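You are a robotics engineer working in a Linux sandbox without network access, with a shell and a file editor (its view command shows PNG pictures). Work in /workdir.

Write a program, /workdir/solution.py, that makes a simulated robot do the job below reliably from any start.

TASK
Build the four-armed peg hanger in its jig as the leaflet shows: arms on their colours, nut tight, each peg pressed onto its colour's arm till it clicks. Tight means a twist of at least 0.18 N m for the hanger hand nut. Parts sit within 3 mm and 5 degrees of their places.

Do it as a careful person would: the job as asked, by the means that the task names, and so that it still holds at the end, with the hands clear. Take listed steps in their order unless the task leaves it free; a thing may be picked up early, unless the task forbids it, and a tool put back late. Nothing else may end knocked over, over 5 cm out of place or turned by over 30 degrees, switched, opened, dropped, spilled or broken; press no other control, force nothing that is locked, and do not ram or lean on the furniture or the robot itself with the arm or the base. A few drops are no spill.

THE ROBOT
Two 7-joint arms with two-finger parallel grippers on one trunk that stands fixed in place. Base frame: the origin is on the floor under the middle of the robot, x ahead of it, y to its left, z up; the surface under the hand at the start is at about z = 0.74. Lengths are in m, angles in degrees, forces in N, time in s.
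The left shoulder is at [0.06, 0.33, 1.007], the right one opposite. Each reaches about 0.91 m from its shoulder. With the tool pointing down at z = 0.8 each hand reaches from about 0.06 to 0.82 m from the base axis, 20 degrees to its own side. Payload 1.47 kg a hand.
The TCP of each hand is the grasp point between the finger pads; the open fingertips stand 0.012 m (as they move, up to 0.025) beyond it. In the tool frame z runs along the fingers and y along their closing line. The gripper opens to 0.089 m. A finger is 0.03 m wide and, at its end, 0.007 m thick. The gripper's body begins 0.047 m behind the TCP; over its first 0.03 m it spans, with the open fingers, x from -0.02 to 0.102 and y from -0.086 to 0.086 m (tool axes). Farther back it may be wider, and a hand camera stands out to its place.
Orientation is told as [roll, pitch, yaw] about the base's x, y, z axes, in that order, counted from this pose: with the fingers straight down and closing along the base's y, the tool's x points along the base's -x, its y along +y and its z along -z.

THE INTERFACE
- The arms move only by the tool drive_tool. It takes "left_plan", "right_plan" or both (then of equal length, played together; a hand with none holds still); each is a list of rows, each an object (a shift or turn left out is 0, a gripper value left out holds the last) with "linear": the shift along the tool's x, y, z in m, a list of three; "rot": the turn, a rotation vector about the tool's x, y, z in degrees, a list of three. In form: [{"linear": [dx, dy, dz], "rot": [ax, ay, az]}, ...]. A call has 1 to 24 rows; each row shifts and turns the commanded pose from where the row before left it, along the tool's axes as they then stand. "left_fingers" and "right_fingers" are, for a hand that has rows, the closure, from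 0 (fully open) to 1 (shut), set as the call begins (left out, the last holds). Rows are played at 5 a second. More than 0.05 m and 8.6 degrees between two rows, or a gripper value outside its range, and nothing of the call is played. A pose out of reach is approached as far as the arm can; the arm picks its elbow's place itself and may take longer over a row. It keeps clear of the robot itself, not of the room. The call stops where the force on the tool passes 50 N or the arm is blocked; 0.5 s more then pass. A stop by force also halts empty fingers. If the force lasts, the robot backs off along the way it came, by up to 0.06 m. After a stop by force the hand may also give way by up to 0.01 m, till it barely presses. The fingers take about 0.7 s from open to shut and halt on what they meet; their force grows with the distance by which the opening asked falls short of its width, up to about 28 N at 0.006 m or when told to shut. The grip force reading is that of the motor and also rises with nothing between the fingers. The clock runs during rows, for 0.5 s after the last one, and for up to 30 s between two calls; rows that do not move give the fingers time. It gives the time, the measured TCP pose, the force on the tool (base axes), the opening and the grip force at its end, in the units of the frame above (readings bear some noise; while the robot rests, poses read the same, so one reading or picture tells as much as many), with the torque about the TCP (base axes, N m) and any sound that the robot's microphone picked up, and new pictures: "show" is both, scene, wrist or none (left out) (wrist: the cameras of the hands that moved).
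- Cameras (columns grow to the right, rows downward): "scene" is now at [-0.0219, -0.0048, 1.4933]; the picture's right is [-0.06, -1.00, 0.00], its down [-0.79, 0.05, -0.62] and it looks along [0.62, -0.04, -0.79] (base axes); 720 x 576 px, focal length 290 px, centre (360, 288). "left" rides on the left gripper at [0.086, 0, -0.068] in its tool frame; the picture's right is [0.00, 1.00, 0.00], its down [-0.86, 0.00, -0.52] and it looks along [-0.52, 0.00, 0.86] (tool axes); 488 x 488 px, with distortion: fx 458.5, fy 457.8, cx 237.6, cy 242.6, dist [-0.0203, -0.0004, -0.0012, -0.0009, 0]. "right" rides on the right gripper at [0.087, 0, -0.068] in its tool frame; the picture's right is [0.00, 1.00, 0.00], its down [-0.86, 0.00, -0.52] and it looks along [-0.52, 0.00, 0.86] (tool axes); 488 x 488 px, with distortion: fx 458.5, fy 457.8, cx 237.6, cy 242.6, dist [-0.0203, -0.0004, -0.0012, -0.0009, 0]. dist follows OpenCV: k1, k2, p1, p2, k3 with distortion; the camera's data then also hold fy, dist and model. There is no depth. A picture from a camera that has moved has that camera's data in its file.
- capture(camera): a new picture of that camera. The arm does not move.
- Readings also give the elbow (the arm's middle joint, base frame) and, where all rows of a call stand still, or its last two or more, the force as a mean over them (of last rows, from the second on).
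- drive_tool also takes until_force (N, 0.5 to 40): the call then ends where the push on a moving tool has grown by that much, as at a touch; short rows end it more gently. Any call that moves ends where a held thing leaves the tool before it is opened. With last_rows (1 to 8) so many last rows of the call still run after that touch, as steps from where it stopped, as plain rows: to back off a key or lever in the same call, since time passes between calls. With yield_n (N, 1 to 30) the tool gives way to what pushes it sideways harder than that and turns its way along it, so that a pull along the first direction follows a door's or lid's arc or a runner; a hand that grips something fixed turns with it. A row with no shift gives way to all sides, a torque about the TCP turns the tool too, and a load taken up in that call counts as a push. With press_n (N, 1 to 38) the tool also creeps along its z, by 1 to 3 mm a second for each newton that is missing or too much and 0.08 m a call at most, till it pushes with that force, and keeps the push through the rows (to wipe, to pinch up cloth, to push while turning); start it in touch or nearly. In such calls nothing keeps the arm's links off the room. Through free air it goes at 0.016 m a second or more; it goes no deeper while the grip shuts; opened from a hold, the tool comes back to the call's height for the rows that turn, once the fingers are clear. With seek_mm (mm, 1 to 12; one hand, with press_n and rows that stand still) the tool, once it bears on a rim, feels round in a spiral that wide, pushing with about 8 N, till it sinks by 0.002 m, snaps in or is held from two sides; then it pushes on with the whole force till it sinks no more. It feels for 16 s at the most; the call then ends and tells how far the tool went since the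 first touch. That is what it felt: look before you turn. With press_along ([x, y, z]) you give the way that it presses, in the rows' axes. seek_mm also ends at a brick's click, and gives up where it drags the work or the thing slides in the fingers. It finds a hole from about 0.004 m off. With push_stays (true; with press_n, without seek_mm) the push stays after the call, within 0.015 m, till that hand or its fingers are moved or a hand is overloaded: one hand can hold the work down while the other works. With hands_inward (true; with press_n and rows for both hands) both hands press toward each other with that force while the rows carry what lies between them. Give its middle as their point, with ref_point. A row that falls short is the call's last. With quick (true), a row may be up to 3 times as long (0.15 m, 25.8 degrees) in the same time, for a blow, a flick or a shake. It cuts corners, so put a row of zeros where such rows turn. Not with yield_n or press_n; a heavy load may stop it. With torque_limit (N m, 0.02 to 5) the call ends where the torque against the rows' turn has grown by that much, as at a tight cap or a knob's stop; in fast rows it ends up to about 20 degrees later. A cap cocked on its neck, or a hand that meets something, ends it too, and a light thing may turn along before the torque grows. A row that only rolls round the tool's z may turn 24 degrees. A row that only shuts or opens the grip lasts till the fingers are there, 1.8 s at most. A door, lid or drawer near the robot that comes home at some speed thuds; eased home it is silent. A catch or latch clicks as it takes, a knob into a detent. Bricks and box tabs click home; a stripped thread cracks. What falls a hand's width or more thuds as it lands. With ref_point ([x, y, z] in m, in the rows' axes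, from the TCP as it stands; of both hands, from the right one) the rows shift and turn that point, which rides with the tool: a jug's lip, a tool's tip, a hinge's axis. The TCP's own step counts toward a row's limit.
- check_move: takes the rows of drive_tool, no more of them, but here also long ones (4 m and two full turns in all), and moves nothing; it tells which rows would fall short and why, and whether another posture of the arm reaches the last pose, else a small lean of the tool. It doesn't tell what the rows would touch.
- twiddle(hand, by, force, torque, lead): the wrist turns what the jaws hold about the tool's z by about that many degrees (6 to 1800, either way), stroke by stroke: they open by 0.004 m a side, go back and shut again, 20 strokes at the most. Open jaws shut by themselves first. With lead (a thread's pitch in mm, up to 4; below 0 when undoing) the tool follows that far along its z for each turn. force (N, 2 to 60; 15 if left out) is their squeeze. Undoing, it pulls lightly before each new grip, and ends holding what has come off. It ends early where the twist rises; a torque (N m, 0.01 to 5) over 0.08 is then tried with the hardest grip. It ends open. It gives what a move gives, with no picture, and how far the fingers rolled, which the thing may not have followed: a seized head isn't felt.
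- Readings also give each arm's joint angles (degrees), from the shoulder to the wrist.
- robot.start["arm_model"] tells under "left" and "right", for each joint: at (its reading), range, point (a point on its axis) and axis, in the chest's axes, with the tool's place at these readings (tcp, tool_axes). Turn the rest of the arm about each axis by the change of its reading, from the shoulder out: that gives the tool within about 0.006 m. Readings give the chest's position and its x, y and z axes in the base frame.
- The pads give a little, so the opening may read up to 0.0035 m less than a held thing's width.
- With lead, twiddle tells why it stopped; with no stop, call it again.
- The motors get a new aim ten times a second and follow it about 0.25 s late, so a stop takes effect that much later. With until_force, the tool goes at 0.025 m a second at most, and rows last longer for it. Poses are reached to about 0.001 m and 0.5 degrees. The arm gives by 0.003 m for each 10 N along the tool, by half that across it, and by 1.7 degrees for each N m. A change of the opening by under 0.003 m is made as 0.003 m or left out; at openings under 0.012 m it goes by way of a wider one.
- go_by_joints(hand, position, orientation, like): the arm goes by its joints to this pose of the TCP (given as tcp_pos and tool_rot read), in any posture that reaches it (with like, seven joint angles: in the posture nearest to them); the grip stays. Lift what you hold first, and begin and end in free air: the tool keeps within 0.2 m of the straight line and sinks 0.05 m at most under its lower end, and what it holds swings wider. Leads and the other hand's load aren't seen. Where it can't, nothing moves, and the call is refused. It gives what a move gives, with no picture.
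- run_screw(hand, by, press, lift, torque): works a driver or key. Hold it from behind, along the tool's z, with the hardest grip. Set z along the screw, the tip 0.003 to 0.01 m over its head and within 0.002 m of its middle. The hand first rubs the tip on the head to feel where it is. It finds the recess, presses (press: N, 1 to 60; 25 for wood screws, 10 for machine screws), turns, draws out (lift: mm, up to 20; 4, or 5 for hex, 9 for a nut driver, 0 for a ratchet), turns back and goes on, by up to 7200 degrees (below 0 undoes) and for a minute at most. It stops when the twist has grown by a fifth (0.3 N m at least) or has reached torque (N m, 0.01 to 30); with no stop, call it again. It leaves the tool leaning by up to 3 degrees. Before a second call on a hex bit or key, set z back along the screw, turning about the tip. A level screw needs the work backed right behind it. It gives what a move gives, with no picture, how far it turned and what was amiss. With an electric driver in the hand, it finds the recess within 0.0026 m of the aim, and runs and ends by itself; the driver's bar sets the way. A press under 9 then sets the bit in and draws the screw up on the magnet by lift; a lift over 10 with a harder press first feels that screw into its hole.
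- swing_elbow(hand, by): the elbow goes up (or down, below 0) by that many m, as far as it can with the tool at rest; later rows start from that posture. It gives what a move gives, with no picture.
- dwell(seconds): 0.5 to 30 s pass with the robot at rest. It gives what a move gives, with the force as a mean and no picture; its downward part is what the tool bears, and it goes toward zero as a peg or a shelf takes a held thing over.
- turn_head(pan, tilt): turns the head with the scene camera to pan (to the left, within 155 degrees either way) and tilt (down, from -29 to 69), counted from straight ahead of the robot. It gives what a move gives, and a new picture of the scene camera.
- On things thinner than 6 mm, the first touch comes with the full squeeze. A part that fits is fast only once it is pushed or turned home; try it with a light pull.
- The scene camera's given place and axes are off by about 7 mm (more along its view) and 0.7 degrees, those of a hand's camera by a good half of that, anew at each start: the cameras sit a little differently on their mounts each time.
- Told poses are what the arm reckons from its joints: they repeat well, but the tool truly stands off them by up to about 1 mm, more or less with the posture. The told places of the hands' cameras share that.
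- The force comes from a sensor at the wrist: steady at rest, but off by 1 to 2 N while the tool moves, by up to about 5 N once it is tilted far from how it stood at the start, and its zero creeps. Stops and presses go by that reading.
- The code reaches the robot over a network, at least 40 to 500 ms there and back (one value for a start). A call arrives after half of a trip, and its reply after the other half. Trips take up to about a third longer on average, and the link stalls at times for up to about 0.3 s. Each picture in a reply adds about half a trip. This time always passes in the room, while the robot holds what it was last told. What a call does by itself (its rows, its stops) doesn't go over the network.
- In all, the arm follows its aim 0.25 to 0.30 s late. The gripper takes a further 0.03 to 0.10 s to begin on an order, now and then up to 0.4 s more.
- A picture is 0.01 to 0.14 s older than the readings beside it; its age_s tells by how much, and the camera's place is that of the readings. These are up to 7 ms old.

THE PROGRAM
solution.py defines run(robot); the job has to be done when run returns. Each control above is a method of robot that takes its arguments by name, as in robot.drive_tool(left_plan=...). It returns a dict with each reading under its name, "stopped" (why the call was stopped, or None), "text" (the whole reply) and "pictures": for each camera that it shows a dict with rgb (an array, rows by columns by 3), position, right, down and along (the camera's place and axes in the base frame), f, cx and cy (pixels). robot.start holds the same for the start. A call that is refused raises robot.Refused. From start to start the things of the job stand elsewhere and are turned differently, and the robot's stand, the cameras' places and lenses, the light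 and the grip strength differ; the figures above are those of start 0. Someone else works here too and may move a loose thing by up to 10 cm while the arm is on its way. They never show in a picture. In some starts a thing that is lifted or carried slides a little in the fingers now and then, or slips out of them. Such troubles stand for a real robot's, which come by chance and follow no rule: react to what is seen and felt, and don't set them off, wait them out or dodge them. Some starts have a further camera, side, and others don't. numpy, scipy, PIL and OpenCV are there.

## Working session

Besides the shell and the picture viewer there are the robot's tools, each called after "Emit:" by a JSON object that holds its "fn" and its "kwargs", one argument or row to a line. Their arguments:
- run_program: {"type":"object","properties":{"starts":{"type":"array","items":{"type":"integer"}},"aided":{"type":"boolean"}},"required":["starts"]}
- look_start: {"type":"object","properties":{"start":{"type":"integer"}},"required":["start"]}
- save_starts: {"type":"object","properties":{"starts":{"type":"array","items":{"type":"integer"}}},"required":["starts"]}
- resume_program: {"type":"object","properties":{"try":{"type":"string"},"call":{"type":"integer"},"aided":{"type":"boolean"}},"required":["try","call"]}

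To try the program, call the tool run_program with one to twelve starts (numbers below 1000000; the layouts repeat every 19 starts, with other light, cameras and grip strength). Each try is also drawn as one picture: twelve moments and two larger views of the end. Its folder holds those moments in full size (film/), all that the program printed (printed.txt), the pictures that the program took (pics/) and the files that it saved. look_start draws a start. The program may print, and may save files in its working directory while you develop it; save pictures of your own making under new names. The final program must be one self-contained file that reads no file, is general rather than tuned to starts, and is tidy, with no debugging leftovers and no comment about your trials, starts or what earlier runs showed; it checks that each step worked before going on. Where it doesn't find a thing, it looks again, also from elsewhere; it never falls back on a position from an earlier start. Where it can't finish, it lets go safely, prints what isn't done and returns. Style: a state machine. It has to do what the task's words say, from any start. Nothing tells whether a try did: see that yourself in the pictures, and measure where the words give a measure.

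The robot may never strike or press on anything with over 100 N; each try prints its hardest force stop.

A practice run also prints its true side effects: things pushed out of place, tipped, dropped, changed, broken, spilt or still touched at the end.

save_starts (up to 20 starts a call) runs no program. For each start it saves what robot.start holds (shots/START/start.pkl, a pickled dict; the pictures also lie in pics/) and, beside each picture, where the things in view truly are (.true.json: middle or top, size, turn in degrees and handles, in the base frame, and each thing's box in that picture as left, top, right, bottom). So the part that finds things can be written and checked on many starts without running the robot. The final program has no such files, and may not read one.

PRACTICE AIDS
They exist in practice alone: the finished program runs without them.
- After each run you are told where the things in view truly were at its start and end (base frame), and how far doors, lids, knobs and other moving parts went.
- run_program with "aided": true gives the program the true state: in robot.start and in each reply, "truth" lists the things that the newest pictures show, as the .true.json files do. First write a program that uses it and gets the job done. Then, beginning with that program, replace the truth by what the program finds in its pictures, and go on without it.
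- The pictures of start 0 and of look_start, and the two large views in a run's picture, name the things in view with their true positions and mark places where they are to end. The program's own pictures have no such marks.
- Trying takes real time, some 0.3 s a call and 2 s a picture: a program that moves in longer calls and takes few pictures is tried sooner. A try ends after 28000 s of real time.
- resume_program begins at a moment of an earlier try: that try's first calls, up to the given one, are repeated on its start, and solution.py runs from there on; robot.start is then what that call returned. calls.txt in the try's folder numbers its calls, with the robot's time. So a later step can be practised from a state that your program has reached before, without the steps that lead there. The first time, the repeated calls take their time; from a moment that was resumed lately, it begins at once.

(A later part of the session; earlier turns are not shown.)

```bash
cd /workdir && cat src/b_vision.py
```

```text
# ---------------------------------------------------------------- pictures

OPPONENT = {'yellow': (0.3, 0.7, -1), 'blue': (-0.8, -0.2, 1), 'green': (-0.5, 1, -0.5), 'pink': (0.6, -1, 0.4),
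            'orange': (1, -0.9, -0.1), 'wood': (1, 0, -1), 'white': (0, 0.2, 0.8), 'dark': (-0.33, -0.34, -0.33)}


class Picture:
    """A hand camera's picture, placed in the jig's frame, with its pixels sorted by colour."""

    def __init__(self, data, hand):
        self.hand, self.opening = hand, hand.opening
        axes = np.array([data['right'], data['down'], data['along']]).T
        self.told = frame(data['position'], Rotation.from_matrix(axes).as_matrix())
        self.told_tool = hand.told()
        self.focal = np.array([data['f'], data.get('fy', data['f'])])
        self.centre = np.array([data['cx'], data['cy']])
        self.distortion = np.array(data.get('dist', np.zeros(5)), float)
        self.raw = data['rgb']
        self.size = np.array(self.raw.shape[1::-1])
        self.develop()

    def develop(self):
        """Balance the white and find the place and the colours, by the hand's present calibration."""
        self.camera = inverse(self.hand.jig) @ self.told @ self.hand.mount
        self.tool = inverse(self.hand.jig) @ self.told @ inverse(self.hand.told_mount)
        self.to_camera = inverse(self.camera)
        self.rgb = cv2.GaussianBlur(self.raw.astype(np.float32), (0, 0), 0.7) * self.hand.white_gain.astype(np.float32)
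        hue, saturation, value = cv2.split(cv2.cvtColor(self.rgb, cv2.COLOR_RGB2HSV))
        chroma = saturation * value
        off_wood = hue - (29.5 + 11.5 * saturation)
        self.masks = {
            'yellow': (off_wood > 6.5) & (hue < 68) & (saturation > 0.25) & (chroma > 38),
            'blue': (hue > 185) & (hue < 235) & (saturation > 0.24) & (chroma > 12) & (chroma > 62 - 110 * saturation),
            'green': (hue > 72) & (hue < 155) & (saturation > 0.18) & (chroma > 14),
            'pink': ((hue > 305) | (hue < 8)) & (saturation > 0.2) & (chroma > 16),
            'orange': (off_wood < np.where(saturation > 0.5, -4.5, -11)) & (hue > 10) & (saturation > 0.27) & (chroma > 35),
            'wood': (abs(off_wood) < 6) & (saturation > 0.28) & (chroma > 22)}
        self.paleness = np.where(saturation < 0.2, value, 0)

    def project(self, points, to_camera=None):
        inside = apply(self.to_camera if to_camera is None else to_camera, points)
        depth = np.maximum(inside[..., 2], 5 * MM)
        x, y = np.clip(inside[..., 0] / depth, -2.5, 2.5), np.clip(inside[..., 1] / depth, -2.5, 2.5)
        k1, k2, p1, p2, k3 = self.distortion
        square = np.minimum(x * x + y * y, 1.0)
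        gain = 1 + square * (k1 + square * (k2 + square * k3))
        bent = np.stack([x * gain + 2 * p1 * x * y + p2 * (square + 2 * x * x),
                         y * gain + 2 * p2 * x * y + p1 * (square + 2 * y * y)], -1)
        return bent * self.focal + self.centre

    def rays(self, pixels):
        matrix = np.array([[self.focal[0], 0, self.centre[0]], [0, self.focal[1], self.centre[1]], [0, 0, 1]])
        flat = cv2.undistortPoints(np.reshape(pixels, (-1, 1, 2)).astype(float), matrix, self.distortion)[:, 0]
        return unit(np.c_[flat, np.ones(len(flat))]) @ self.camera[:3, :3].T

    def on_level(self, pixels, height):
        rays = self.rays(pixels)
        return self.camera[:3, 3] + rays * ((height - self.camera[2, 3]) / np.minimum(rays[:, 2], -0.05))[:, None]

    def shows(self, pixels, border=3):
        return ((pixels >= border) & (pixels <= self.size - 1 - border)).all(-1)

    def at(self, image, pixels):
        """An image's values at the nearest pixels."""
        column, row = np.moveaxis(np.clip(np.rint(pixels), 0, self.size - 1).astype(int), -1, 0)
        return image[row, column]

    def edges(self, colour, pixels, normals, reach):
        """Along each outward normal, how far off the colour's edge lies (pixels), and whether there is one."""
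        steps = np.arange(-reach - 4, reach + 4.25, 0.5)
        lines = (pixels[:, None] + normals[:, None] * steps[:, None]).astype(np.float32)
        signal = cv2.remap(self.rgb, lines, None, cv2.INTER_LINEAR) @ np.float32(OPPONENT[colour])
        fall = (signal[:, :-4] - signal[:, 4:])[:, 2:-2]
        places = steps[4:-4]
        if colour in self.masks:
            member = self.at(self.masks[colour], lines).astype(np.float32)
            member = ndimage.uniform_filter1d(member, 4, axis=1)
            evidence, least = member[:, 1:-7] - member[:, 7:-1], 0.45
        else:
            evidence, least = fall / np.maximum(abs(signal).max(1, keepdims=True), 20), 0.12
        evidence = evidence * (abs(places) <= reach + 0.5)
        best = np.argmax(evidence * (1 - 0.3 * abs(places) / reach), 1)
        weight = np.clip(fall, 0, None) * (abs(places - places[best, None]) <= 2)
        weight = np.clip(weight - 0.5 * weight.max(1, keepdims=True), 0, None)
        found = (evidence.max(1) > least) & (weight.max(1) > 2)
        return weight @ places / (weight.sum(1) + 1e-9), found


Edges = namedtuple('Edges', 'picture points targets normals')      # model points and where they are seen


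def misfit(edges, to_camera):
    return dot(edges.picture.project(edges.points, to_camera) - edges.targets, edges.normals)


def solve(errors, start, prior, scale, rounds=3):
    """Robust Gauss-Newton on pixel errors; prior holds the standard deviations of the unknowns about zero."""
    unknowns = start.copy()
    for _ in range(rounds):
        base = errors(unknowns)
        slope = np.stack([errors(unknowns + 1e-5 * axis) - base for axis in np.eye(len(start))], 1) / 1e-5
        weighted = slope.T / (1 + (base / scale) ** 2) ** 2
        unknowns -= np.linalg.solve(weighted @ slope + np.diag(prior ** -2.0), weighted @ base + unknowns / prior ** 2)
    return unknowns


# ---------------------------------------------------------------- the hub and the cameras' calibration

def seat_marks(colour):
    """Points on the edges of a coloured seat, and the outward directions there."""
    across, along = np.linspace(-10, 10, 12), np.linspace(15, 38, 14)
    marks = np.array([(13, y, 0, -1, 0, 0) for y in across]
                     + [(x, 12 * side, 0, 0, side, 0) for x in along for side in (1, -1)], float)
    rotation = turn('z', SEATS[colour])[:3, :3]
    return marks[:, :3] @ rotation.T * MM, marks[:, 3:] @ rotation.T


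def seat_edges(picture, to_camera, reach):
    found = []
    for colour in SEATS:
        points, outward = seat_marks(colour)
        pixels = picture.project(points, to_camera)
        along = unit(picture.project(points + MM * np.cross(outward, (0, 0, 1)), to_camera) - pixels)
        normals = along[:, ::-1] * (1, -1)
        normals *= np.sign(dot(normals, picture.project(points + MM * outward, to_camera) - pixels))[:, None]
        offsets, good = picture.edges(colour, pixels, normals, reach)
        good &= picture.shows(pixels)
        found.append((points[good], (pixels + normals * offsets[:, None])[good], normals[good]))
    return Edges(picture, *map(np.concatenate, zip(*found)))


def find_hub(picture, height):
    """The hub's edges and its pose in the picture's frame, from four colour patches in their order; or None."""
    spots = []
    for colour in SEATS:
        _, _, stats, centres = cv2.connectedComponentsWithStats(picture.masks[colour].astype(np.uint8))
        centres, areas = centres[1:], stats[1:, cv2.CC_STAT_AREA]
        if not (areas > 80).any():
            return None
        largest = np.argsort(-areas)[:min(14, (areas > 80).sum())]
        spots.append(picture.on_level(centres[largest], height) @ (1, 1j, 0))
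    pattern = 28 * MM * np.exp(1j * np.radians(list(SEATS.values())))
    groups = np.array(list(itertools.product(*spots)))
    middles = groups.mean(1)
    turns = np.angle((groups - middles[:, None]) @ pattern.conj())
    errors = abs(groups - middles[:, None] - pattern * np.exp(1j * turns[:, None])).max(1)
    best = errors.argmin()
    if errors[best] > 8 * MM:
        return None
    hub = shift(middles[best].real, middles[best].imag, height) @ turn('z', np.degrees(turns[best]))
    step = np.zeros(6)
    for reach in (10, 6, 3, 2):
        edges = seat_edges(picture, picture.to_camera @ hub @ nudge(step), reach)
        step = solve(lambda s: misfit(edges, picture.to_camera @ hub @ nudge(s)), step, spread(10, (0.5, 0.5, 10)), reach / 3)
    hub = hub @ nudge(step)
    return (edges, hub) if (abs(misfit(edges, picture.to_camera @ hub)) < 1).sum() > 90 else None


def calibrate(hand, pictures):
    """Fit the camera's mount, and the jig's place on its level, to the seats and posts as seen from several sides."""
    def errors(unknowns):
        mount, jig = nudge(unknowns[:6]), before @ nudge(unknowns[6:])
        misfits = [misfit(edges, inverse(edges.picture.told @ mount) @ jig) for edges in sightings]
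        return np.concatenate([each - np.clip(each, -1, 1).mean() for each in misfits])

    seats = [found[0] for found in (find_hub(picture, 0) for picture in pictures) if found]
    if len(seats) < 4:
        return False
    for reach in (None, 5, 2):
        sightings = list(seats)
        for picture in pictures if reach else ():
            blinds = screens(picture, POSTS, 'wood', np.eye(4), [(None, piece) for piece in CENTRE])
            edges = part_edges(picture, POSTS, 'wood', np.eye(4), blinds, reach)[0]
            sightings += [edges] if edges and len(edges.points) > 40 else []
        before, unknowns = hand.jig, np.r_[step_between(np.eye(4), hand.mount), np.zeros(6)]
        for scale in (2, 1) if reach else (20, 4, 1):
            unknowns = solve(errors, unknowns, np.r_[spread(5, 0.6), spread((20, 20, 0.01), (0.05, 0.05, 5))], scale)
        hand.mount, hand.jig = nudge(unknowns[:6]), level(before @ nudge(unknowns[6:]), before[2, 3])
        for picture in pictures:
            picture.develop()
    return np.median(abs(errors(unknowns))) < 0.8


def white_gain(pictures):
    """The gains that make the bare parts of the hub grey."""
    bare = np.concatenate([apply(turn('z', angle), box((28, 32, 36), (-4, 0, 4), [0])) for angle in (0, 90, 180, 270)])
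    white = np.concatenate([picture.at(picture.raw, picture.project(bare)) for picture in pictures]) + 1.0
    return np.median(white.mean(1, keepdims=True) / white, 0)


# ---------------------------------------------------------------- measuring a part

Model = namedtuple('Model', 'shape colour pose others')     # others: what may hide it, as (colour, piece)
Fit = namedtuple('Fit', 'pose support count')       # support: the share of the outline that is seen where it should be


def covered(picture, pieces):
    """The pixels that convex pieces take up."""
    mask = np.zeros(picture.raw.shape[:2], np.uint8)
    for piece in pieces:
        if apply(picture.to_camera, piece)[:, 2].min() > 5 * MM:
            cv2.fillConvexPoly(mask, cv2.convexHull(np.rint(picture.project(piece) * 16).astype(np.int32)), 1, shift=4)
    return mask


def outline(picture, shape, pose, spacing=4.0):
    """Points of a shape that lie on its outline in a picture, and the outward normals in the picture."""
    to_camera, points, normals = picture.to_camera @ pose, [], []
    for piece in shape.pieces:
        pixels = picture.project(piece, to_camera)
        ring = cv2.convexHull(pixels.astype(np.float32), returnPoints=False)[:, 0]
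        sides = pixels[np.roll(ring, -1)] - pixels[ring]
        reached = np.r_[0, np.cumsum(np.linalg.norm(sides, axis=1))]
        stations = np.arange(spacing / 2, reached[-1], max(spacing, reached[-1] / 250))
        side = np.searchsorted(reached, stations) - 1
        share = ((stations - reached[side]) / np.diff(reached)[side])[:, None]
        points.append(piece[ring[side]] * (1 - share) + piece[np.roll(ring, -1)[side]] * share)
        normals.append(unit(sides[side, ::-1] * (1, -1)))
    points, normals = np.concatenate(points), np.concatenate(normals)
    own = covered(picture, [apply(pose, piece) for piece in shape.pieces])
    pixels = picture.project(points, to_camera)
    outer = (picture.at(own, pixels + 2 * normals) == 0) & (picture.at(own, pixels + 4 * normals) == 0)
    return points[outer], normals[outer]


def rims(picture, shape, pose):
    """Points on the rims of the holes that face the camera, and the normals that lead out of the holes."""
    to_camera, points, normals = picture.to_camera @ pose, [np.zeros((0, 3))], [np.zeros((0, 2))]
    ring = lathe([(1 / MM, 0)], sides=14)
    for x, z, radius, side in shape.rims:
        if side * unit(inverse(to_camera)[:3, 3] - (x, 0, z))[2] > 0.45:
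            points.append((x, 0, z) + radius * ring)
            pixels = picture.project(points[-1], to_camera)
            across = unit(np.roll(pixels, 1, 0) - np.roll(pixels, -1, 0))[:, ::-1] * (1, -1)
            normals.append(across * np.sign(dot(across, pixels - pixels.mean(0)))[:, None])
    return np.concatenate(points), np.concatenate(normals)


def hidden(eye, points, planes, behind):
    """Which lines of sight to points pass through a convex piece before them or, with behind, anywhere."""
    start = (planes[:, :3] @ eye + planes[:, 3])[:, None]
    rate = planes[:, :3] @ (points - eye).T
    crossing = -start / np.where(abs(rate) < 1e-12, 1e-12, rate)
    enters = np.where(rate < 0, crossing, 0).max(0)
    leaves = np.where(rate >= 0, crossing, np.inf).min(0)
    return (enters < leaves) & (behind | (enters < 1 - 3 * MM / np.linalg.norm(points - eye, axis=1)))


def screens(picture, shape, colour, pose, others):
    """What may hide a part or blend with it: the fingers and the other (colour, piece) pairs near the line of sight."""
    eye, found = picture.camera[:3, 3], []
    middle = apply(pose, shape.middle[None])[0] - eye
    fingers = [(None, apply(picture.tool, piece)) for piece in finger_pieces(picture.opening) + knuckle_pieces(picture.opening)]
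    for tint, piece in fingers + others:
        centre = piece.mean(0)
        size = np.linalg.norm(piece - centre, axis=1).max()
        widths = np.arcsin(np.minimum(1, [(shape.size + 15 * MM) / np.linalg.norm(middle), size / np.linalg.norm(centre - eye)]))
        if dot(unit(middle), unit(centre - eye)) > np.cos(widths.sum()):
            planes = np.unique(ConvexHull(piece).equations.round(6), axis=0) - (0, 0, 0, 0.7 * MM)
            found.append((planes, tint == colour))
    return found


def part_edges(picture, shape, colour, pose, blinds, reach):
    """The edges of a part that are found near where they should be, and how many were looked for."""
    found, sought = [], 0
    for signal, (points, normals) in ((colour, outline(picture, shape, pose)), ('dark', rims(picture, shape, pose))):
        placed = apply(pose, points)
        pixels = picture.project(placed)
        usable = picture.shows(pixels, 6)
        for planes, blends in blinds:
            usable &= ~hidden(picture.camera[:3, 3], placed, planes, blends and signal != 'dark')
        points, pixels, normals = points[usable], pixels[usable], normals[usable]
        if len(points) and (signal != 'dark' or reach < 5):
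            offsets, good = picture.edges(signal, pixels, normals, reach)
            found.append((points[good], (pixels + normals * offsets[:, None])[good], normals[good]))
            sought += len(points)
    return (Edges(picture, *map(np.concatenate, zip(*found))) if found else None), sought


def register(models, axes, doubt, pictures, reaches=(10, 6, 3, 2)):
    """Fit models to pictures as one rigid body, whose pose is about axes, with errors of about doubt in those axes.

    The arm's reckoning errs a little with its posture, so each of several pictures may see the body a little aside.
    """
    def bodies(unknowns):
        body = axes @ nudge(unknowns[:6])
        return [frame(picture.camera[:3, :2] @ aside) @ body for picture, aside in zip(pictures, unknowns[6:].reshape(-1, 2))]

    def errors(unknowns):
        seen = bodies(unknowns)
        return np.concatenate([misfit(edges, edges.picture.to_camera @ seen[index] @ place) for edges, index, place in sightings])

    views = [(index, model, inverse(axes) @ model.pose, screens(picture, *model))
             for index, picture in enumerate(pictures) for model in models]
    prior = np.r_[doubt / 2, np.full(2 * len(pictures), 0.2 * MM if len(pictures) > 1 else 1e-6)]
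    best = np.zeros(len(prior))
    slack = max(model.shape.roughness * picture.focal[0] / gap(picture.camera, model.pose)[0]
                for picture in pictures for model in models)
    for reach in np.add(reaches, round(slack)):
        seen = bodies(best)
        found = [(*part_edges(pictures[index], model.shape, model.colour, seen[index] @ place, blinds, reach), index, place)
                 for index, model, place, blinds in views]
        sightings = [(edges, index, place) for edges, _, index, place in found if edges and len(edges.points)]
        if not sightings:
            return Fit(axes, 0.0, 0)
        best = solve(errors, best, prior, reach / 2.5)
    count = int((abs(errors(best)) < 1.2 + slack).sum())
    return Fit(axes @ nudge(best[:6]), count / sum(sought for _, sought, *_ in found), count)


def measure(shape, colour, guess, doubt, pictures, others, reaches=(10, 6, 3, 2), axes=None):
    """Fit a part's outline to pictures, from a guess whose errors, in its own or the given axes, are about doubt."""
    axes = guess if axes is None else axes
    fit = register([Model(shape, colour, guess, others)], axes, doubt, pictures, reaches)
    return fit._replace(pose=fit.pose @ inverse(axes) @ guess)


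def likeness(shape, pose, pictures):
    """How well the holes and studs that a pose lets see stand out from the smooth faces."""
    score = 0.0
    for picture in pictures:
        eye = apply(inverse(pose), picture.camera[None, :3, 3])[0]
        for x, z, side in shape.marks:
            patch = lathe([(radius, z) for radius in (1, 2, 3, 4)], x, 12)
            pixels = picture.project(apply(pose, patch))
            if side * unit(eye - (x * MM, 0, z * MM))[2] > 0.3 and picture.shows(pixels).all():
                brightness = picture.at(picture.rgb, pixels).max(1) + 1
                uneven = brightness - patch @ np.linalg.lstsq(patch + (0, 0, MM), brightness, rcond=None)[0]
                score += np.clip(uneven.std() / brightness.mean() / 0.035 - 1, -1, 1)
    return score


# ---------------------------------------------------------------- finding a part

def unexplained(picture, colour, others):
    """The pixels of a colour that no known thing accounts for, and the pixels behind which something may hide."""
    fingers = [apply(picture.tool, piece) for piece in finger_pieces(picture.opening) + knuckle_pieces(picture.opening)]
    grow = np.ones((7, 7), np.uint8)
    alike = cv2.dilate(covered(picture, [piece for tint, piece in others if tint in (colour, 'any')]), grow)
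    blind = cv2.dilate(covered(picture, fingers + [piece for _, piece in others]), grow)
    mask = white_discs(picture) if colour == 'white' else picture.masks[colour].astype(np.uint8)
    mask = cv2.morphologyEx(mask & ~alike, cv2.MORPH_OPEN, np.ones((3, 3), np.uint8))
    return cv2.morphologyEx(mask, cv2.MORPH_CLOSE, np.ones((5, 5), np.uint8)), blind


def white_discs(picture):
    """Pale patches about the plate's size that stand out from their surroundings at some brightness."""
    discs = np.zeros(picture.paleness.shape, np.uint8)
    for brightness in np.geomspace(60, 205, 14):
        pale = cv2.morphologyEx((picture.paleness > brightness).astype(np.uint8), cv2.MORPH_OPEN, np.ones((3, 3), np.uint8))
        for contour in cv2.findContours(pale, cv2.RETR_EXTERNAL, cv2.CHAIN_APPROX_SIMPLE)[0]:
            if cv2.contourArea(contour) > 400:
                flat = np.float32(picture.on_level(contour[:, 0], BOARD_Z)[:, :2])
                radius = cv2.minEnclosingCircle(flat)[1]
                if 33 * MM < radius < 62 * MM and cv2.contourArea(flat) > 0.4 * np.pi * radius ** 2:
                    disc = cv2.fillConvexPoly(np.zeros_like(discs), cv2.convexHull(contour), 1)
                    if np.median(picture.paleness[disc > 0]) > 1.2 * brightness:
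                        discs |= disc
    return discs


def carve(points, views):
    """For each point, how many views show the colour there; 0 where a view shows something else."""
    votes = np.zeros(len(points), int)
    alive = np.arange(len(points))
    for picture, mask, blind in views:
        pixels = picture.project(points[alive])
        inside = picture.shows(pixels, 0)
        hit = inside & (picture.at(mask, pixels) > 0)
        votes[alive[hit]] += 1
        near = picture.at(cv2.dilate(mask, np.ones((5, 5), np.uint8)) | blind, pixels) > 0
        votes[alive[inside & ~near]] = 0
        alive = alive[near | ~inside]
    return votes


def clumps(points, votes, spacing):
    """The groups of neighbouring points with votes, the best seen first."""
    points, votes = points[votes > 0], votes[votes > 0]
    if not len(points):
        return []
    cells = np.floor((points - points.min(0)) / (2.5 * spacing)).astype(int)
    grid = np.zeros(cells.max(0) + 1, bool)
    grid[tuple(cells.T)] = True
    labels = ndimage.label(grid, np.ones((3, 3, 3)))[0][tuple(cells.T)]
    weights = np.bincount(labels, votes ** 2)
    return [points[labels == label] for label in np.argsort(-weights) if (labels == label).sum() >= 12]


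def recognise(shape, colour, clump, pictures, others):
    """The pose of a part that fills a clump of points, out of all the ways in which it may lie."""
    middle = clump.mean(0)
    along = np.linalg.svd((clump - middle) * (1, 1, 0.5), full_matrices=False)[2][0]
    across = unit(np.cross((1e-3, 0, 1), along))
    extent = np.percentile((clump - middle) @ along, (0.5, 99.5))
    slack = shape.size - np.ptp(extent) / 2
    fits = []
    for offset in (0, -slack, slack) if shape is ARM and abs(slack) > 6 * MM else (0,):
        place = frame(middle + (extent.mean() + offset) * along, np.c_[along, across, np.cross(along, across)])
        for posture in shape.postures:
            guess = place @ posture @ frame(-shape.middle)
            fits.append(measure(shape, colour, guess, spread(8, 25), pictures, others, (14, 9, 5, 2)))
    fits.sort(key=lambda fit: -fit.support * fit.count)
    twins = [measure(shape, colour, fit.pose @ flip, spread(4, 10), pictures, others, (5, 3, 2))
             for fit in fits[:2] for flip in shape.look_alikes]
    most = max(fit.count for fit in twins) + 1
    return max(twins, key=lambda fit: fit.support + fit.count / most + 0.04 * likeness(shape, fit.pose, pictures))


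def leaflet_points(foot, low, high):
    """Points over a leaflet that leans back from the y axis of foot, between two values of y."""
    x, y = (grid.ravel() for grid in np.meshgrid(np.arange(-2 * MM, 0.3, 1.4 * MM), np.arange(low, high, 1.4 * MM)))
    return apply(foot, np.c_[x, y, TABLE_Z + np.minimum((x + 4 * MM) * LEAFLET_SLOPE, LEAFLET_HEIGHT)])


def find_leaflet(pictures):
    """Points over the leaflet and its stand, from the line where its paper meets the table; or None."""
    points = []
    for picture in pictures:
        paper = cv2.morphologyEx((picture.paleness > 75).astype(np.uint8), cv2.MORPH_OPEN, np.ones((3, 3), np.uint8))
        border = (cv2.dilate(picture.masks['wood'].astype(np.uint8), np.ones((5, 5), np.uint8)) & paper) > 0
        if border.any():
            points.append(picture.on_level(np.argwhere(border)[:, ::-1], TABLE_Z))
    points = np.concatenate(points + [np.zeros((0, 3))])
    points = points[(points[:, 0] > 0.15) & (points[:, 0] < 0.42) & (abs(points[:, 1]) < 0.4)]
    best = 0, None, None
    for angle in np.arange(-25, 25.1, 0.5):
        depth, width = apply(turn('z', -angle), points)[:, :2].T
        counts, steps = np.histogram(depth, np.arange(0.1, 0.5, 2 * MM))
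        counts = np.convolve(counts, (1, 1, 1), 'same')
        if counts.max() > best[0]:
            foot = steps[counts.argmax()] + MM
            best = counts.max(), turn('z', angle) @ shift(foot), width[abs(depth - foot) < 3 * MM]
    count, place, widths = best
    if count < 300:
        return None
    low, high = np.percentile(widths, (0.5, 99.5))
    unseen = max(0.0, LEAFLET_WIDTH - (high - low)) + 10 * MM
    return leaflet_points(place, low - unseen, high + unseen)
```

```bash
cd /workdir && cat src/c_robot.py src/d_scene.py
```

```text
# ---------------------------------------------------------------- the robot

FULL_OPENING = 89 * MM
UPPER_ARM, FOREARM, FOREARM_KINK, WRIST_OFFSET, TOOL_LENGTH = 0.2977, 0.3512, np.radians(12.75), 0.076, 0.247
ROW_SHIFT, ROW_TURN, CALL_ROWS = 0.045, 8.2, 24
PRESS_STEP, PRESS_STEPS, PRESS_FORCE = 4 * MM, 16, 44
PUSH_GIVE, SIDE_GIVE = 0.45 * MM, 0.2 * MM      # by how much the arm gives for each newton
OWN_SIDE = (-0.21, 0.5)     # how far a hand may go to its side of the jig's middle: clear of the other, over the table

# spare reach (m), the wrist's bend and the last joint's turn (degrees), and the elbow's height over the shoulder
Posture = namedtuple('Posture', 'spare bend twist elbow')


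class Trouble(Exception):
    """A step did not go as it should."""


class Lost(Trouble):
    """The part is not as it was thought to be."""


class Dropped(Trouble):
    """The held part is no longer in the hand."""


def fingertip(opening):
    """How far the fingertips stand beyond the TCP."""
    return np.sqrt(0.055 ** 2 - (opening / 2 - 0.009) ** 2) - 0.030


def finger_pieces(opening):
    inner, tip = opening / 2 / MM, fingertip(opening) / MM
    return [box((-16, 16), (side * inner, side * (inner + thick)), (tip - start, tip - end))
            for side in (1, -1) for thick, start, end in ((7, 0, 8), (13, 7.5, 40))]


def knuckle_pieces(opening):
    inner, tip = opening / 2 / MM, fingertip(opening) / MM
    wide = 57 + 0.7 * inner
    return [np.concatenate([box((-half, half), [side * y], [z]) for y, z in outline])
            for side in (1, -1) for half, outline in (
                (15, [(inner, tip - 40), (inner + 13, tip - 40), (inner + 31, tip - 57), (inner + 5, tip - 70)]),
                (9, [(inner + 29, tip - 54), (wide, -39), (wide, -48), (52, -70), (20, -55)]))]


BODY = [np.concatenate([box((-24, 24), (-52, 52), [-46]), box((-38, 38), (-46, 46), [-150])]),
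        box((-57, -30), (-17, 17), (-120, -78)), box((66, 104), (-20, 20), (-98, -47)),
        box((24, 66), (-8, 8), (-125, -47)), lathe([(54, -150), (54, -290)], sides=12)]


class Hand:
    """One arm: where its tool is, what it can reach, and its moves, all in the jig's frame."""

    def __init__(self, robot, name):
        self.robot, self.name = robot, name
        self.side = 1 if name == 'left' else -1
        self.reply = robot.start
        self.shoulder = np.add(robot.start['chest position'], robot.start['arm_model'][name]['point'][0])
        self.jig = np.eye(4)            # the jig in the base frame, as this arm reckons it
        self.mount = np.eye(4)          # the true camera in the told camera's frame
        self.told_mount = np.eye(4)     # the told camera in the tool's frame
        self.offset = np.zeros(6)       # tool as told by the camera's data, less tool as told by the readings
        self.white_gain = np.ones(3)
        self.aim = self.told()
        self.clicked = False
        self.parked = False
        self.learn_mount([Picture(robot.start['pictures'][name], self)])

    def learn_mount(self, pictures):
        mounts = np.array([inverse(picture.told_tool) @ picture.told for picture in pictures])
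        self.told_mount = frame(mounts[:, :3, 3].mean(0), Rotation.from_matrix(mounts[:, :3, :3]).mean().as_matrix())

    def reading(self, name):
        return self.reply[f'{self.name}_{name}']

    def told(self):
        rotation = Rotation.from_euler('xyz', self.reading('tool_rot'), degrees=True).as_matrix()
        return frame(self.reading('tcp_pos'), rotation) @ DOWN

    def corrected(self, pose, sign):
        rotation = Rotation.from_rotvec(sign * self.offset[3:]).as_matrix() @ pose[:3, :3]
        return frame(pose[:3, 3] + sign * self.offset[:3], rotation)

    @property
    def pose(self):
        return inverse(self.jig) @ self.corrected(self.told(), 1)

    @property
    def aimed(self):
        return inverse(self.jig) @ self.corrected(self.aim, 1)

    @property
    def opening(self):
        return self.reading('grip_width')

    @property
    def force(self):
        return self.reading('force') @ self.jig[:3, :3]

    @property
    def camera(self):
        """The true camera in the tool's frame."""
        return self.told_mount @ self.mount

    def posture(self, poses):
        """How the arm stands at poses, with its elbow up."""
        poses = self.jig @ poses
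        x, z = poses[..., :3, 0], poses[..., :3, 2]
        flange = poses[..., :3, 3] - TOOL_LENGTH * z - self.shoulder
        forearm = unit(flange * (1, 1, 0))
        for _ in range(5):
            outward = unit(forearm - dot(forearm, z)[..., None] * z)
            wrist = flange - WRIST_OFFSET * outward
            span = np.linalg.norm(wrist, axis=-1)
            fold = np.arccos(np.clip((span ** 2 + FOREARM ** 2 - UPPER_ARM ** 2) / (2 * span * FOREARM), -1, 1))
            rise = (np.arcsin(wrist[..., 2] / span) - fold - FOREARM_KINK)[..., None]
            forearm = np.cos(rise) * unit(wrist * (1, 1, 0)) + np.sin(rise) * (0, 0, 1)
        bend = np.degrees(np.arccos(np.clip(dot(forearm, z), -1, 1)))
        twist = np.degrees(np.arctan2(dot(np.cross(outward, x), z), dot(outward, x)))
        elbow = wrist[..., 2] - FOREARM * np.sin(rise[..., 0] + FOREARM_KINK)
        return Posture(np.minimum(UPPER_ARM + FOREARM - span, span - 0.2), bend, twist, elbow)

    def strain(self, poses):
        """0 for an easy pose, growing toward the arm's limits, infinite beyond them."""
        spare, bend, twist, _ = self.posture(poses)
        tool, flange = self.side * poses[..., 1, 3], self.side * (poses[..., 1, 3] - TOOL_LENGTH * poses[..., 1, 2])
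        inmost, outmost = np.minimum(tool, flange), np.maximum(tool, flange)
        cost = (2 * np.clip(1 - spare / 0.04, 0, None) ** 2 + 2 * np.clip((35 - bend) / 15, 0, None) ** 2
                + 2 * np.clip((abs(twist) - 140) / 25, 0, None) ** 2 + np.clip(inmost / OWN_SIDE[0], 0, None) ** 2)
        within = (spare > 0.006) & (bend > 18) & (bend < 150) & (abs(twist) < 165)
        return np.where(within & (inmost > OWN_SIDE[0]) & (outmost < OWN_SIDE[1]), cost, np.inf)

    def call(self, control, **arguments):
        """Make a call that moves this hand, take in its readings and keep track of the commanded pose."""
        try:
            self.reply = getattr(self.robot, control)(**arguments)
        except self.robot.Refused as refusal:
            self.aim = self.told()
            raise Trouble(f'a move was refused: {refusal}')
        heard = ' '.join(line for line in self.reply['text'].splitlines() if line.startswith('heard'))
        self.clicked |= 'snap' in heard or 'click' in heard
        stopped = self.reply['stopped']
        distance, angle = gap(self.aim, self.told())
        if stopped:
            self.aim = self.told()
        elif np.linalg.norm(self.reading('force')) < 3:
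            self.aim = self.told() if distance > 6 * MM or angle > 3 or control == 'twiddle' else \
                self.aim @ nudge(0.35 * step_between(self.aim, self.told()))
        if stopped and 'left the tool' in stopped:
            raise Dropped('it left the fingers')
        return stopped

    def drive(self, poses, row_shift=ROW_SHIFT, rest=0, opening=None, **options):
        """Go through poses in straight steps, then rest for some rows. Tells why it stopped, or None."""
        aims = [self.aim]
        for pose in poses:
            start, goal = aims[-1], self.corrected(self.jig @ pose, -1)
            distance, angle = gap(start, goal)
            count = int(max(distance / row_shift, angle / ROW_TURN)) + 1
            step = step_between(start, goal)
            aims += [start @ nudge(step * (index + 1) / count) for index in range(count)]
        aims += [aims[-1]] * rest
        if opening is not None:
            options[f'{self.name}_fingers'] = float(np.clip(1 - opening / FULL_OPENING, 0, 1))
        for first in range(0, len(aims) - 1, CALL_ROWS):
            part = aims[first:first + CALL_ROWS + 1]
            steps = [step_between(a, b).round(7) for a, b in zip(part, part[1:])]
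            rows = [{'linear': step[:3].tolist(), 'rot': np.degrees(step[3:]).tolist()} for step in steps]
            self.aim = part[-1]
            stopped = self.call('drive_tool', **{f'{self.name}_plan': rows}, **options)
            if stopped:
                return stopped
        return None

    def move(self, poses, **options):
        """Go through poses in free air."""
        stopped = self.drive(poses, **options)
        if stopped or gap(self.pose, poses[-1])[0] > 12 * MM:
            raise Trouble(f'the {self.name} hand did not get where it was sent: {stopped}')

    def touch(self, goal, force, row_shift=4 * MM):
        """Go straight toward a pose until the tool meets a force. Tells whether it did."""
        start = self.aim
        way = unit(self.jig[:3, :3] @ (goal - self.aimed)[:3, 3])
        if not self.drive([goal], row_shift=row_shift, until_force=force):
            return False
        self.aim = frame(way * dot(way, (self.told() - start)[:3, 3])) @ start
        return True

    def press(self, held, depth, first_force, unloaded):
        """Push a thing, whose pose is held, straight down step by step until it clicks; then ease off.

        It gets more than first_force only as it sinks, and goes no further than depth. The arm gives sideways and
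        tilts under load, so each step also works off the tilt, the side force, and the drift along the thing's y.
        """
        start, tip, across, sideways = self.pose, held[:3, 3], held[:3, 1], np.zeros(3)
        for _ in range(PRESS_STEPS):
            moved = self.pose @ inverse(start)
            load, drift = self.force - unloaded, (moved @ held - held)[:3, 3]
            force = np.interp(-drift[2], (0.5 * MM, 2 * MM), (first_force, PRESS_FORCE))
            if self.clicked or load[2] > force or -drift[2] > depth:
                break
            sideways = 0.4 * sideways + (SIDE_GIVE * load - 0.7 * dot(drift, across) * across) * (1, 1, 0)
            down = min(PRESS_STEP, (force - load[2]) * PUSH_GIVE + MM)
            step = nudge(np.r_[sideways - (0, 0, down), -0.8 * Rotation.from_matrix(moved[:3, :3]).as_rotvec()])
            if self.drive([frame(tip) @ step @ frame(-tip) @ self.aimed], rest=2):
                break
            tip = tip + step[:3, 3]
        self.drive([raised(self.pose, 0.5 * MM)], row_shift=8 * MM, rest=2)

    def lift_elbow(self):
        """Bring the elbow back up if it has swung out to the side."""
        sunk = self.shoulder[2] + self.posture(self.pose).elbow - self.reading('elbow')[2]
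        if sunk > 0.025:
            self.call('swing_elbow', hand=self.name, by=round(float(sunk), 3))

    def grip(self, opening):
        self.drive([], rest=2, opening=opening)

    def settle(self, goal, tolerance=0.4 * MM):
        """Work off what is left of a move's error."""
        for attempt in range(4):
            distance, angle = gap(self.pose, goal)
            if distance < tolerance * (1 + attempt / 3) and angle < 0.3 + 0.05 * attempt:
                return
            error = step_between(self.pose, goal)
            self.drive([self.aimed @ nudge(0.6 * error) if attempt else goal], rest=1)

    def sweep(self, start, goal):
        """Poses along a straight move whose turn keeps the last joint inside its range."""
        tilt = swing(start[:3, 2], goal[:3, 2])
        tilted = frame(rotation=Rotation.from_rotvec(tilt).as_matrix() @ start[:3, :3])
        short = heading(inverse(tilted) @ goal)
        wanted = self.posture(goal).twist - self.posture(start).twist
        roll = short + 360 * np.round((wanted - short) / 360)
        distance = np.linalg.norm(goal[:3, 3] - start[:3, 3])
        count = int(max(distance / ROW_SHIFT, np.hypot(roll, np.degrees(np.linalg.norm(tilt))) / ROW_TURN)) + 1
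        return [frame(start[:3, 3] + share * (goal[:3, 3] - start[:3, 3]),
                      Rotation.from_rotvec(share * tilt).as_matrix() @ start[:3, :3]) @ turn('z', share * roll)
                for share in np.arange(1, count + 1) / count]

    def look(self):
        """A new picture from this hand's camera."""
        picture = Picture(self.robot.capture(camera=self.name)['pictures'][self.name], self)
        tool, told = picture.told @ inverse(self.told_mount), self.told()
        offset = np.r_[tool[:3, 3] - told[:3, 3], Rotation.from_matrix(tool[:3, :3] @ told[:3, :3].T).as_rotvec()]
        if np.linalg.norm(offset[:3]) < 5 * MM:
            self.offset = offset
        return picture


# ---------------------------------------------------------------- the room that the hands have

CELL = 2 * MM
CRUISE = 30 * MM        # the least height of the TCP on longer ways
AREA_FROM, AREA_TO = np.array([-0.36, -0.66]), np.array([0.52, 0.66])


class Relief:
    """The highest thing over each spot of the table."""

    def __init__(self, pieces):
        heights = np.full(np.rint((AREA_TO - AREA_FROM) / CELL).astype(int), TABLE_Z, np.float32)
        for piece in sorted(pieces, key=lambda piece: piece[:, 2].max()):
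            outline = cv2.convexHull(np.rint((piece[:, 1::-1] - AREA_FROM[::-1]) / CELL * 16).astype(np.int32))
            cv2.fillConvexPoly(heights, outline, float(piece[:, 2].max()), shift=4)
        self.heights = heights
        self.grown = {}

    @staticmethod
    def cells(points):
        limit = np.rint((AREA_TO - AREA_FROM) / CELL) - 1
        return tuple(np.moveaxis(np.clip(np.rint((points[..., :2] - AREA_FROM) / CELL), 0, limit).astype(int), -1, 0))

    def add(self, points):
        np.maximum.at(self.heights, self.cells(points), points[:, 2])
        self.grown = {}

    def under(self, points, margin):
        """The greatest height within a margin of each point."""
        radius = int(round(margin / CELL))
        if radius not in self.grown:
            disc = cv2.getStructuringElement(cv2.MORPH_ELLIPSE, (2 * radius + 1,) * 2)
            self.grown[radius] = cv2.dilate(self.heights, disc)
        return self.grown[radius][self.cells(points)]

    def room(self, poses, points, margin):
        """How far each pose could sink before one of its points meets something."""
        poses = np.reshape(poses, (-1, 4, 4)).astype(np.float32)
        room = []
        for first in range(0, len(poses), 200):
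            placed = apply(poses[first:first + 200], points.astype(np.float32))
            room.append((placed[..., 2] - self.under(placed, margin)).min(-1))
        return np.concatenate(room) if room else np.zeros(0)


class Gripper:
    """Points on the gripper's surface at one opening."""
    made = {}
    body = surface_points(BODY, 13 * MM)

    def __new__(cls, opening):
        key = int(round(opening / (2 * MM)))
        if key not in cls.made:
            cls.made[key] = gripper = super().__new__(cls)
            gripper.fingers = surface_points(finger_pieces(2 * MM * key), 5 * MM)
            gripper.knuckles = surface_points(knuckle_pieces(2 * MM * key), 7 * MM)
        return cls.made[key]

    def room(self, relief, poses, extra=0.0):
        """How far each pose could sink and still keep a safe distance from everything."""
        return np.min([relief.room(poses, self.fingers, 2 * MM + extra) - 1.5 * MM,
                       relief.room(poses, self.knuckles, 6 * MM + extra) - 4 * MM,
                       relief.room(poses, self.body, 10 * MM + extra) - 6 * MM], 0)


def viewpoints(hand, points, distance, count, relief):
    """Reachable, free tool poses from which the camera sees points from different sides, in a handy order."""
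    tilts = [(0, 0), (12, 0), (-12, 0), (24, 0), (-24, 0), (36, 0), (-36, 0), (0, 12), (0, -12), (0, 24), (0, -24)]
    poses = np.array([turn('z', yaw) @ DOWN @ turn('yx', tilt) for yaw in range(0, 360, 15) for tilt in tilts])
    cameras = poses @ hand.camera
    looks = cameras[:, :3, 2]
    eyes = points.mean(0) - distance * looks
    poses[:, :3, 3] = eyes - cameras[:, :3, 3]
    sight = points[:, None] + (eyes[:, None, None] - points[:, None]) * np.linspace(0.1, 0.9, 40)[:, None]
    blocked = (relief.under(sight, 0) > sight[..., 2]).any(-1).mean(-1)
    slant = np.degrees(np.arccos(-looks[:, 2]))
    costs = hand.strain(poses) + ((180 - lean(poses)) / 24) ** 2 + 5 * blocked + np.clip(slant - 40, 0, None) / 4
    costs[Gripper(FULL_OPENING).room(relief, poses, 10 * MM) < 10 * MM] = np.inf
    twists = hand.posture(poses).twist - hand.posture(hand.pose).twist
    chosen, ranks = [], costs + abs(twists) / 150
    while len(chosen) < count and ranks.min() < np.inf:
        chosen.append(ranks.argmin())
        apart = np.degrees(np.arccos(np.clip(looks @ looks[chosen].T, -1, 1))).min(1)
        ranks = np.where(apart > 12, costs - np.minimum(apart, 48) / 10, np.inf)
    chosen.sort(key=lambda index: twists[index])
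    return poses[chosen[::-1] if chosen and abs(twists[chosen[-1]]) < abs(twists[chosen[0]]) else chosen]


def route(hand, goal, opening, relief, load=None):
    """Poses that lead to a goal: up as far as need be, across, and down. load holds a carried part's points."""
    start, gripper = hand.aimed, Gripper(opening)
    shoulder = apply(inverse(hand.jig), hand.shoulder[None])[0]

    def within_reach(pose):
        inward = unit((shoulder - pose[:3, 3]) * (1, 1, 0))
        return frame(1.1 * max(0.0, 6 * MM - hand.posture(pose).spare) * inward) @ pose

    def room(poses):
        room = gripper.room(relief, poses, 6 * MM)
        return room if load is None else np.minimum(room, relief.room(poses, load, 10 * MM))

    best = None
    lowest = CRUISE if gap(start, goal)[0] > 40 * MM else -np.inf
    for upright in (False, True):
        for height in np.arange(max(min(start[2, 3], goal[2, 3]), lowest), 0.4, 0.015):
            corners = [raised(pose, max(0.0, height - pose[2, 3])) for pose in (start, goal)]
            if upright:
                corners[1:1] = [frame(pose[:3, 3], Rotation.from_rotvec(swing(pose[:3, 2], -np.eye(3)[2])).as_matrix()
                                      @ pose[:3, :3]) for pose in corners]
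            corners = [within_reach(pose) for pose in corners]
            across = [corners[0]] + [pose for a, b in zip(corners, corners[1:]) for pose in hand.sweep(a, b)]
            between = [a @ nudge(step_between(a, b) * share) for a, b in zip(across, across[1:]) for share in (1 / 3, 2 / 3)]
            if room(np.array(across + between)).min() > 6 * MM:
                spare, bend, twist, _ = hand.posture(np.array(across))
                fault = max(0, 15 - bend.min()) + max(0, abs(twist).max() - 170) + max(0, -spare.min() / MM)
                if best is None or fault < best[0]:
                    best = fault, across + [goal]
                break
        if best and best[0] == 0:
            break
    if best is None:
        raise Trouble('no free way')
    path = [start] + best[1]
    return [b for a, b in zip(path, path[1:]) if max(gap(a, b)) > 1e-6] or [goal]
```

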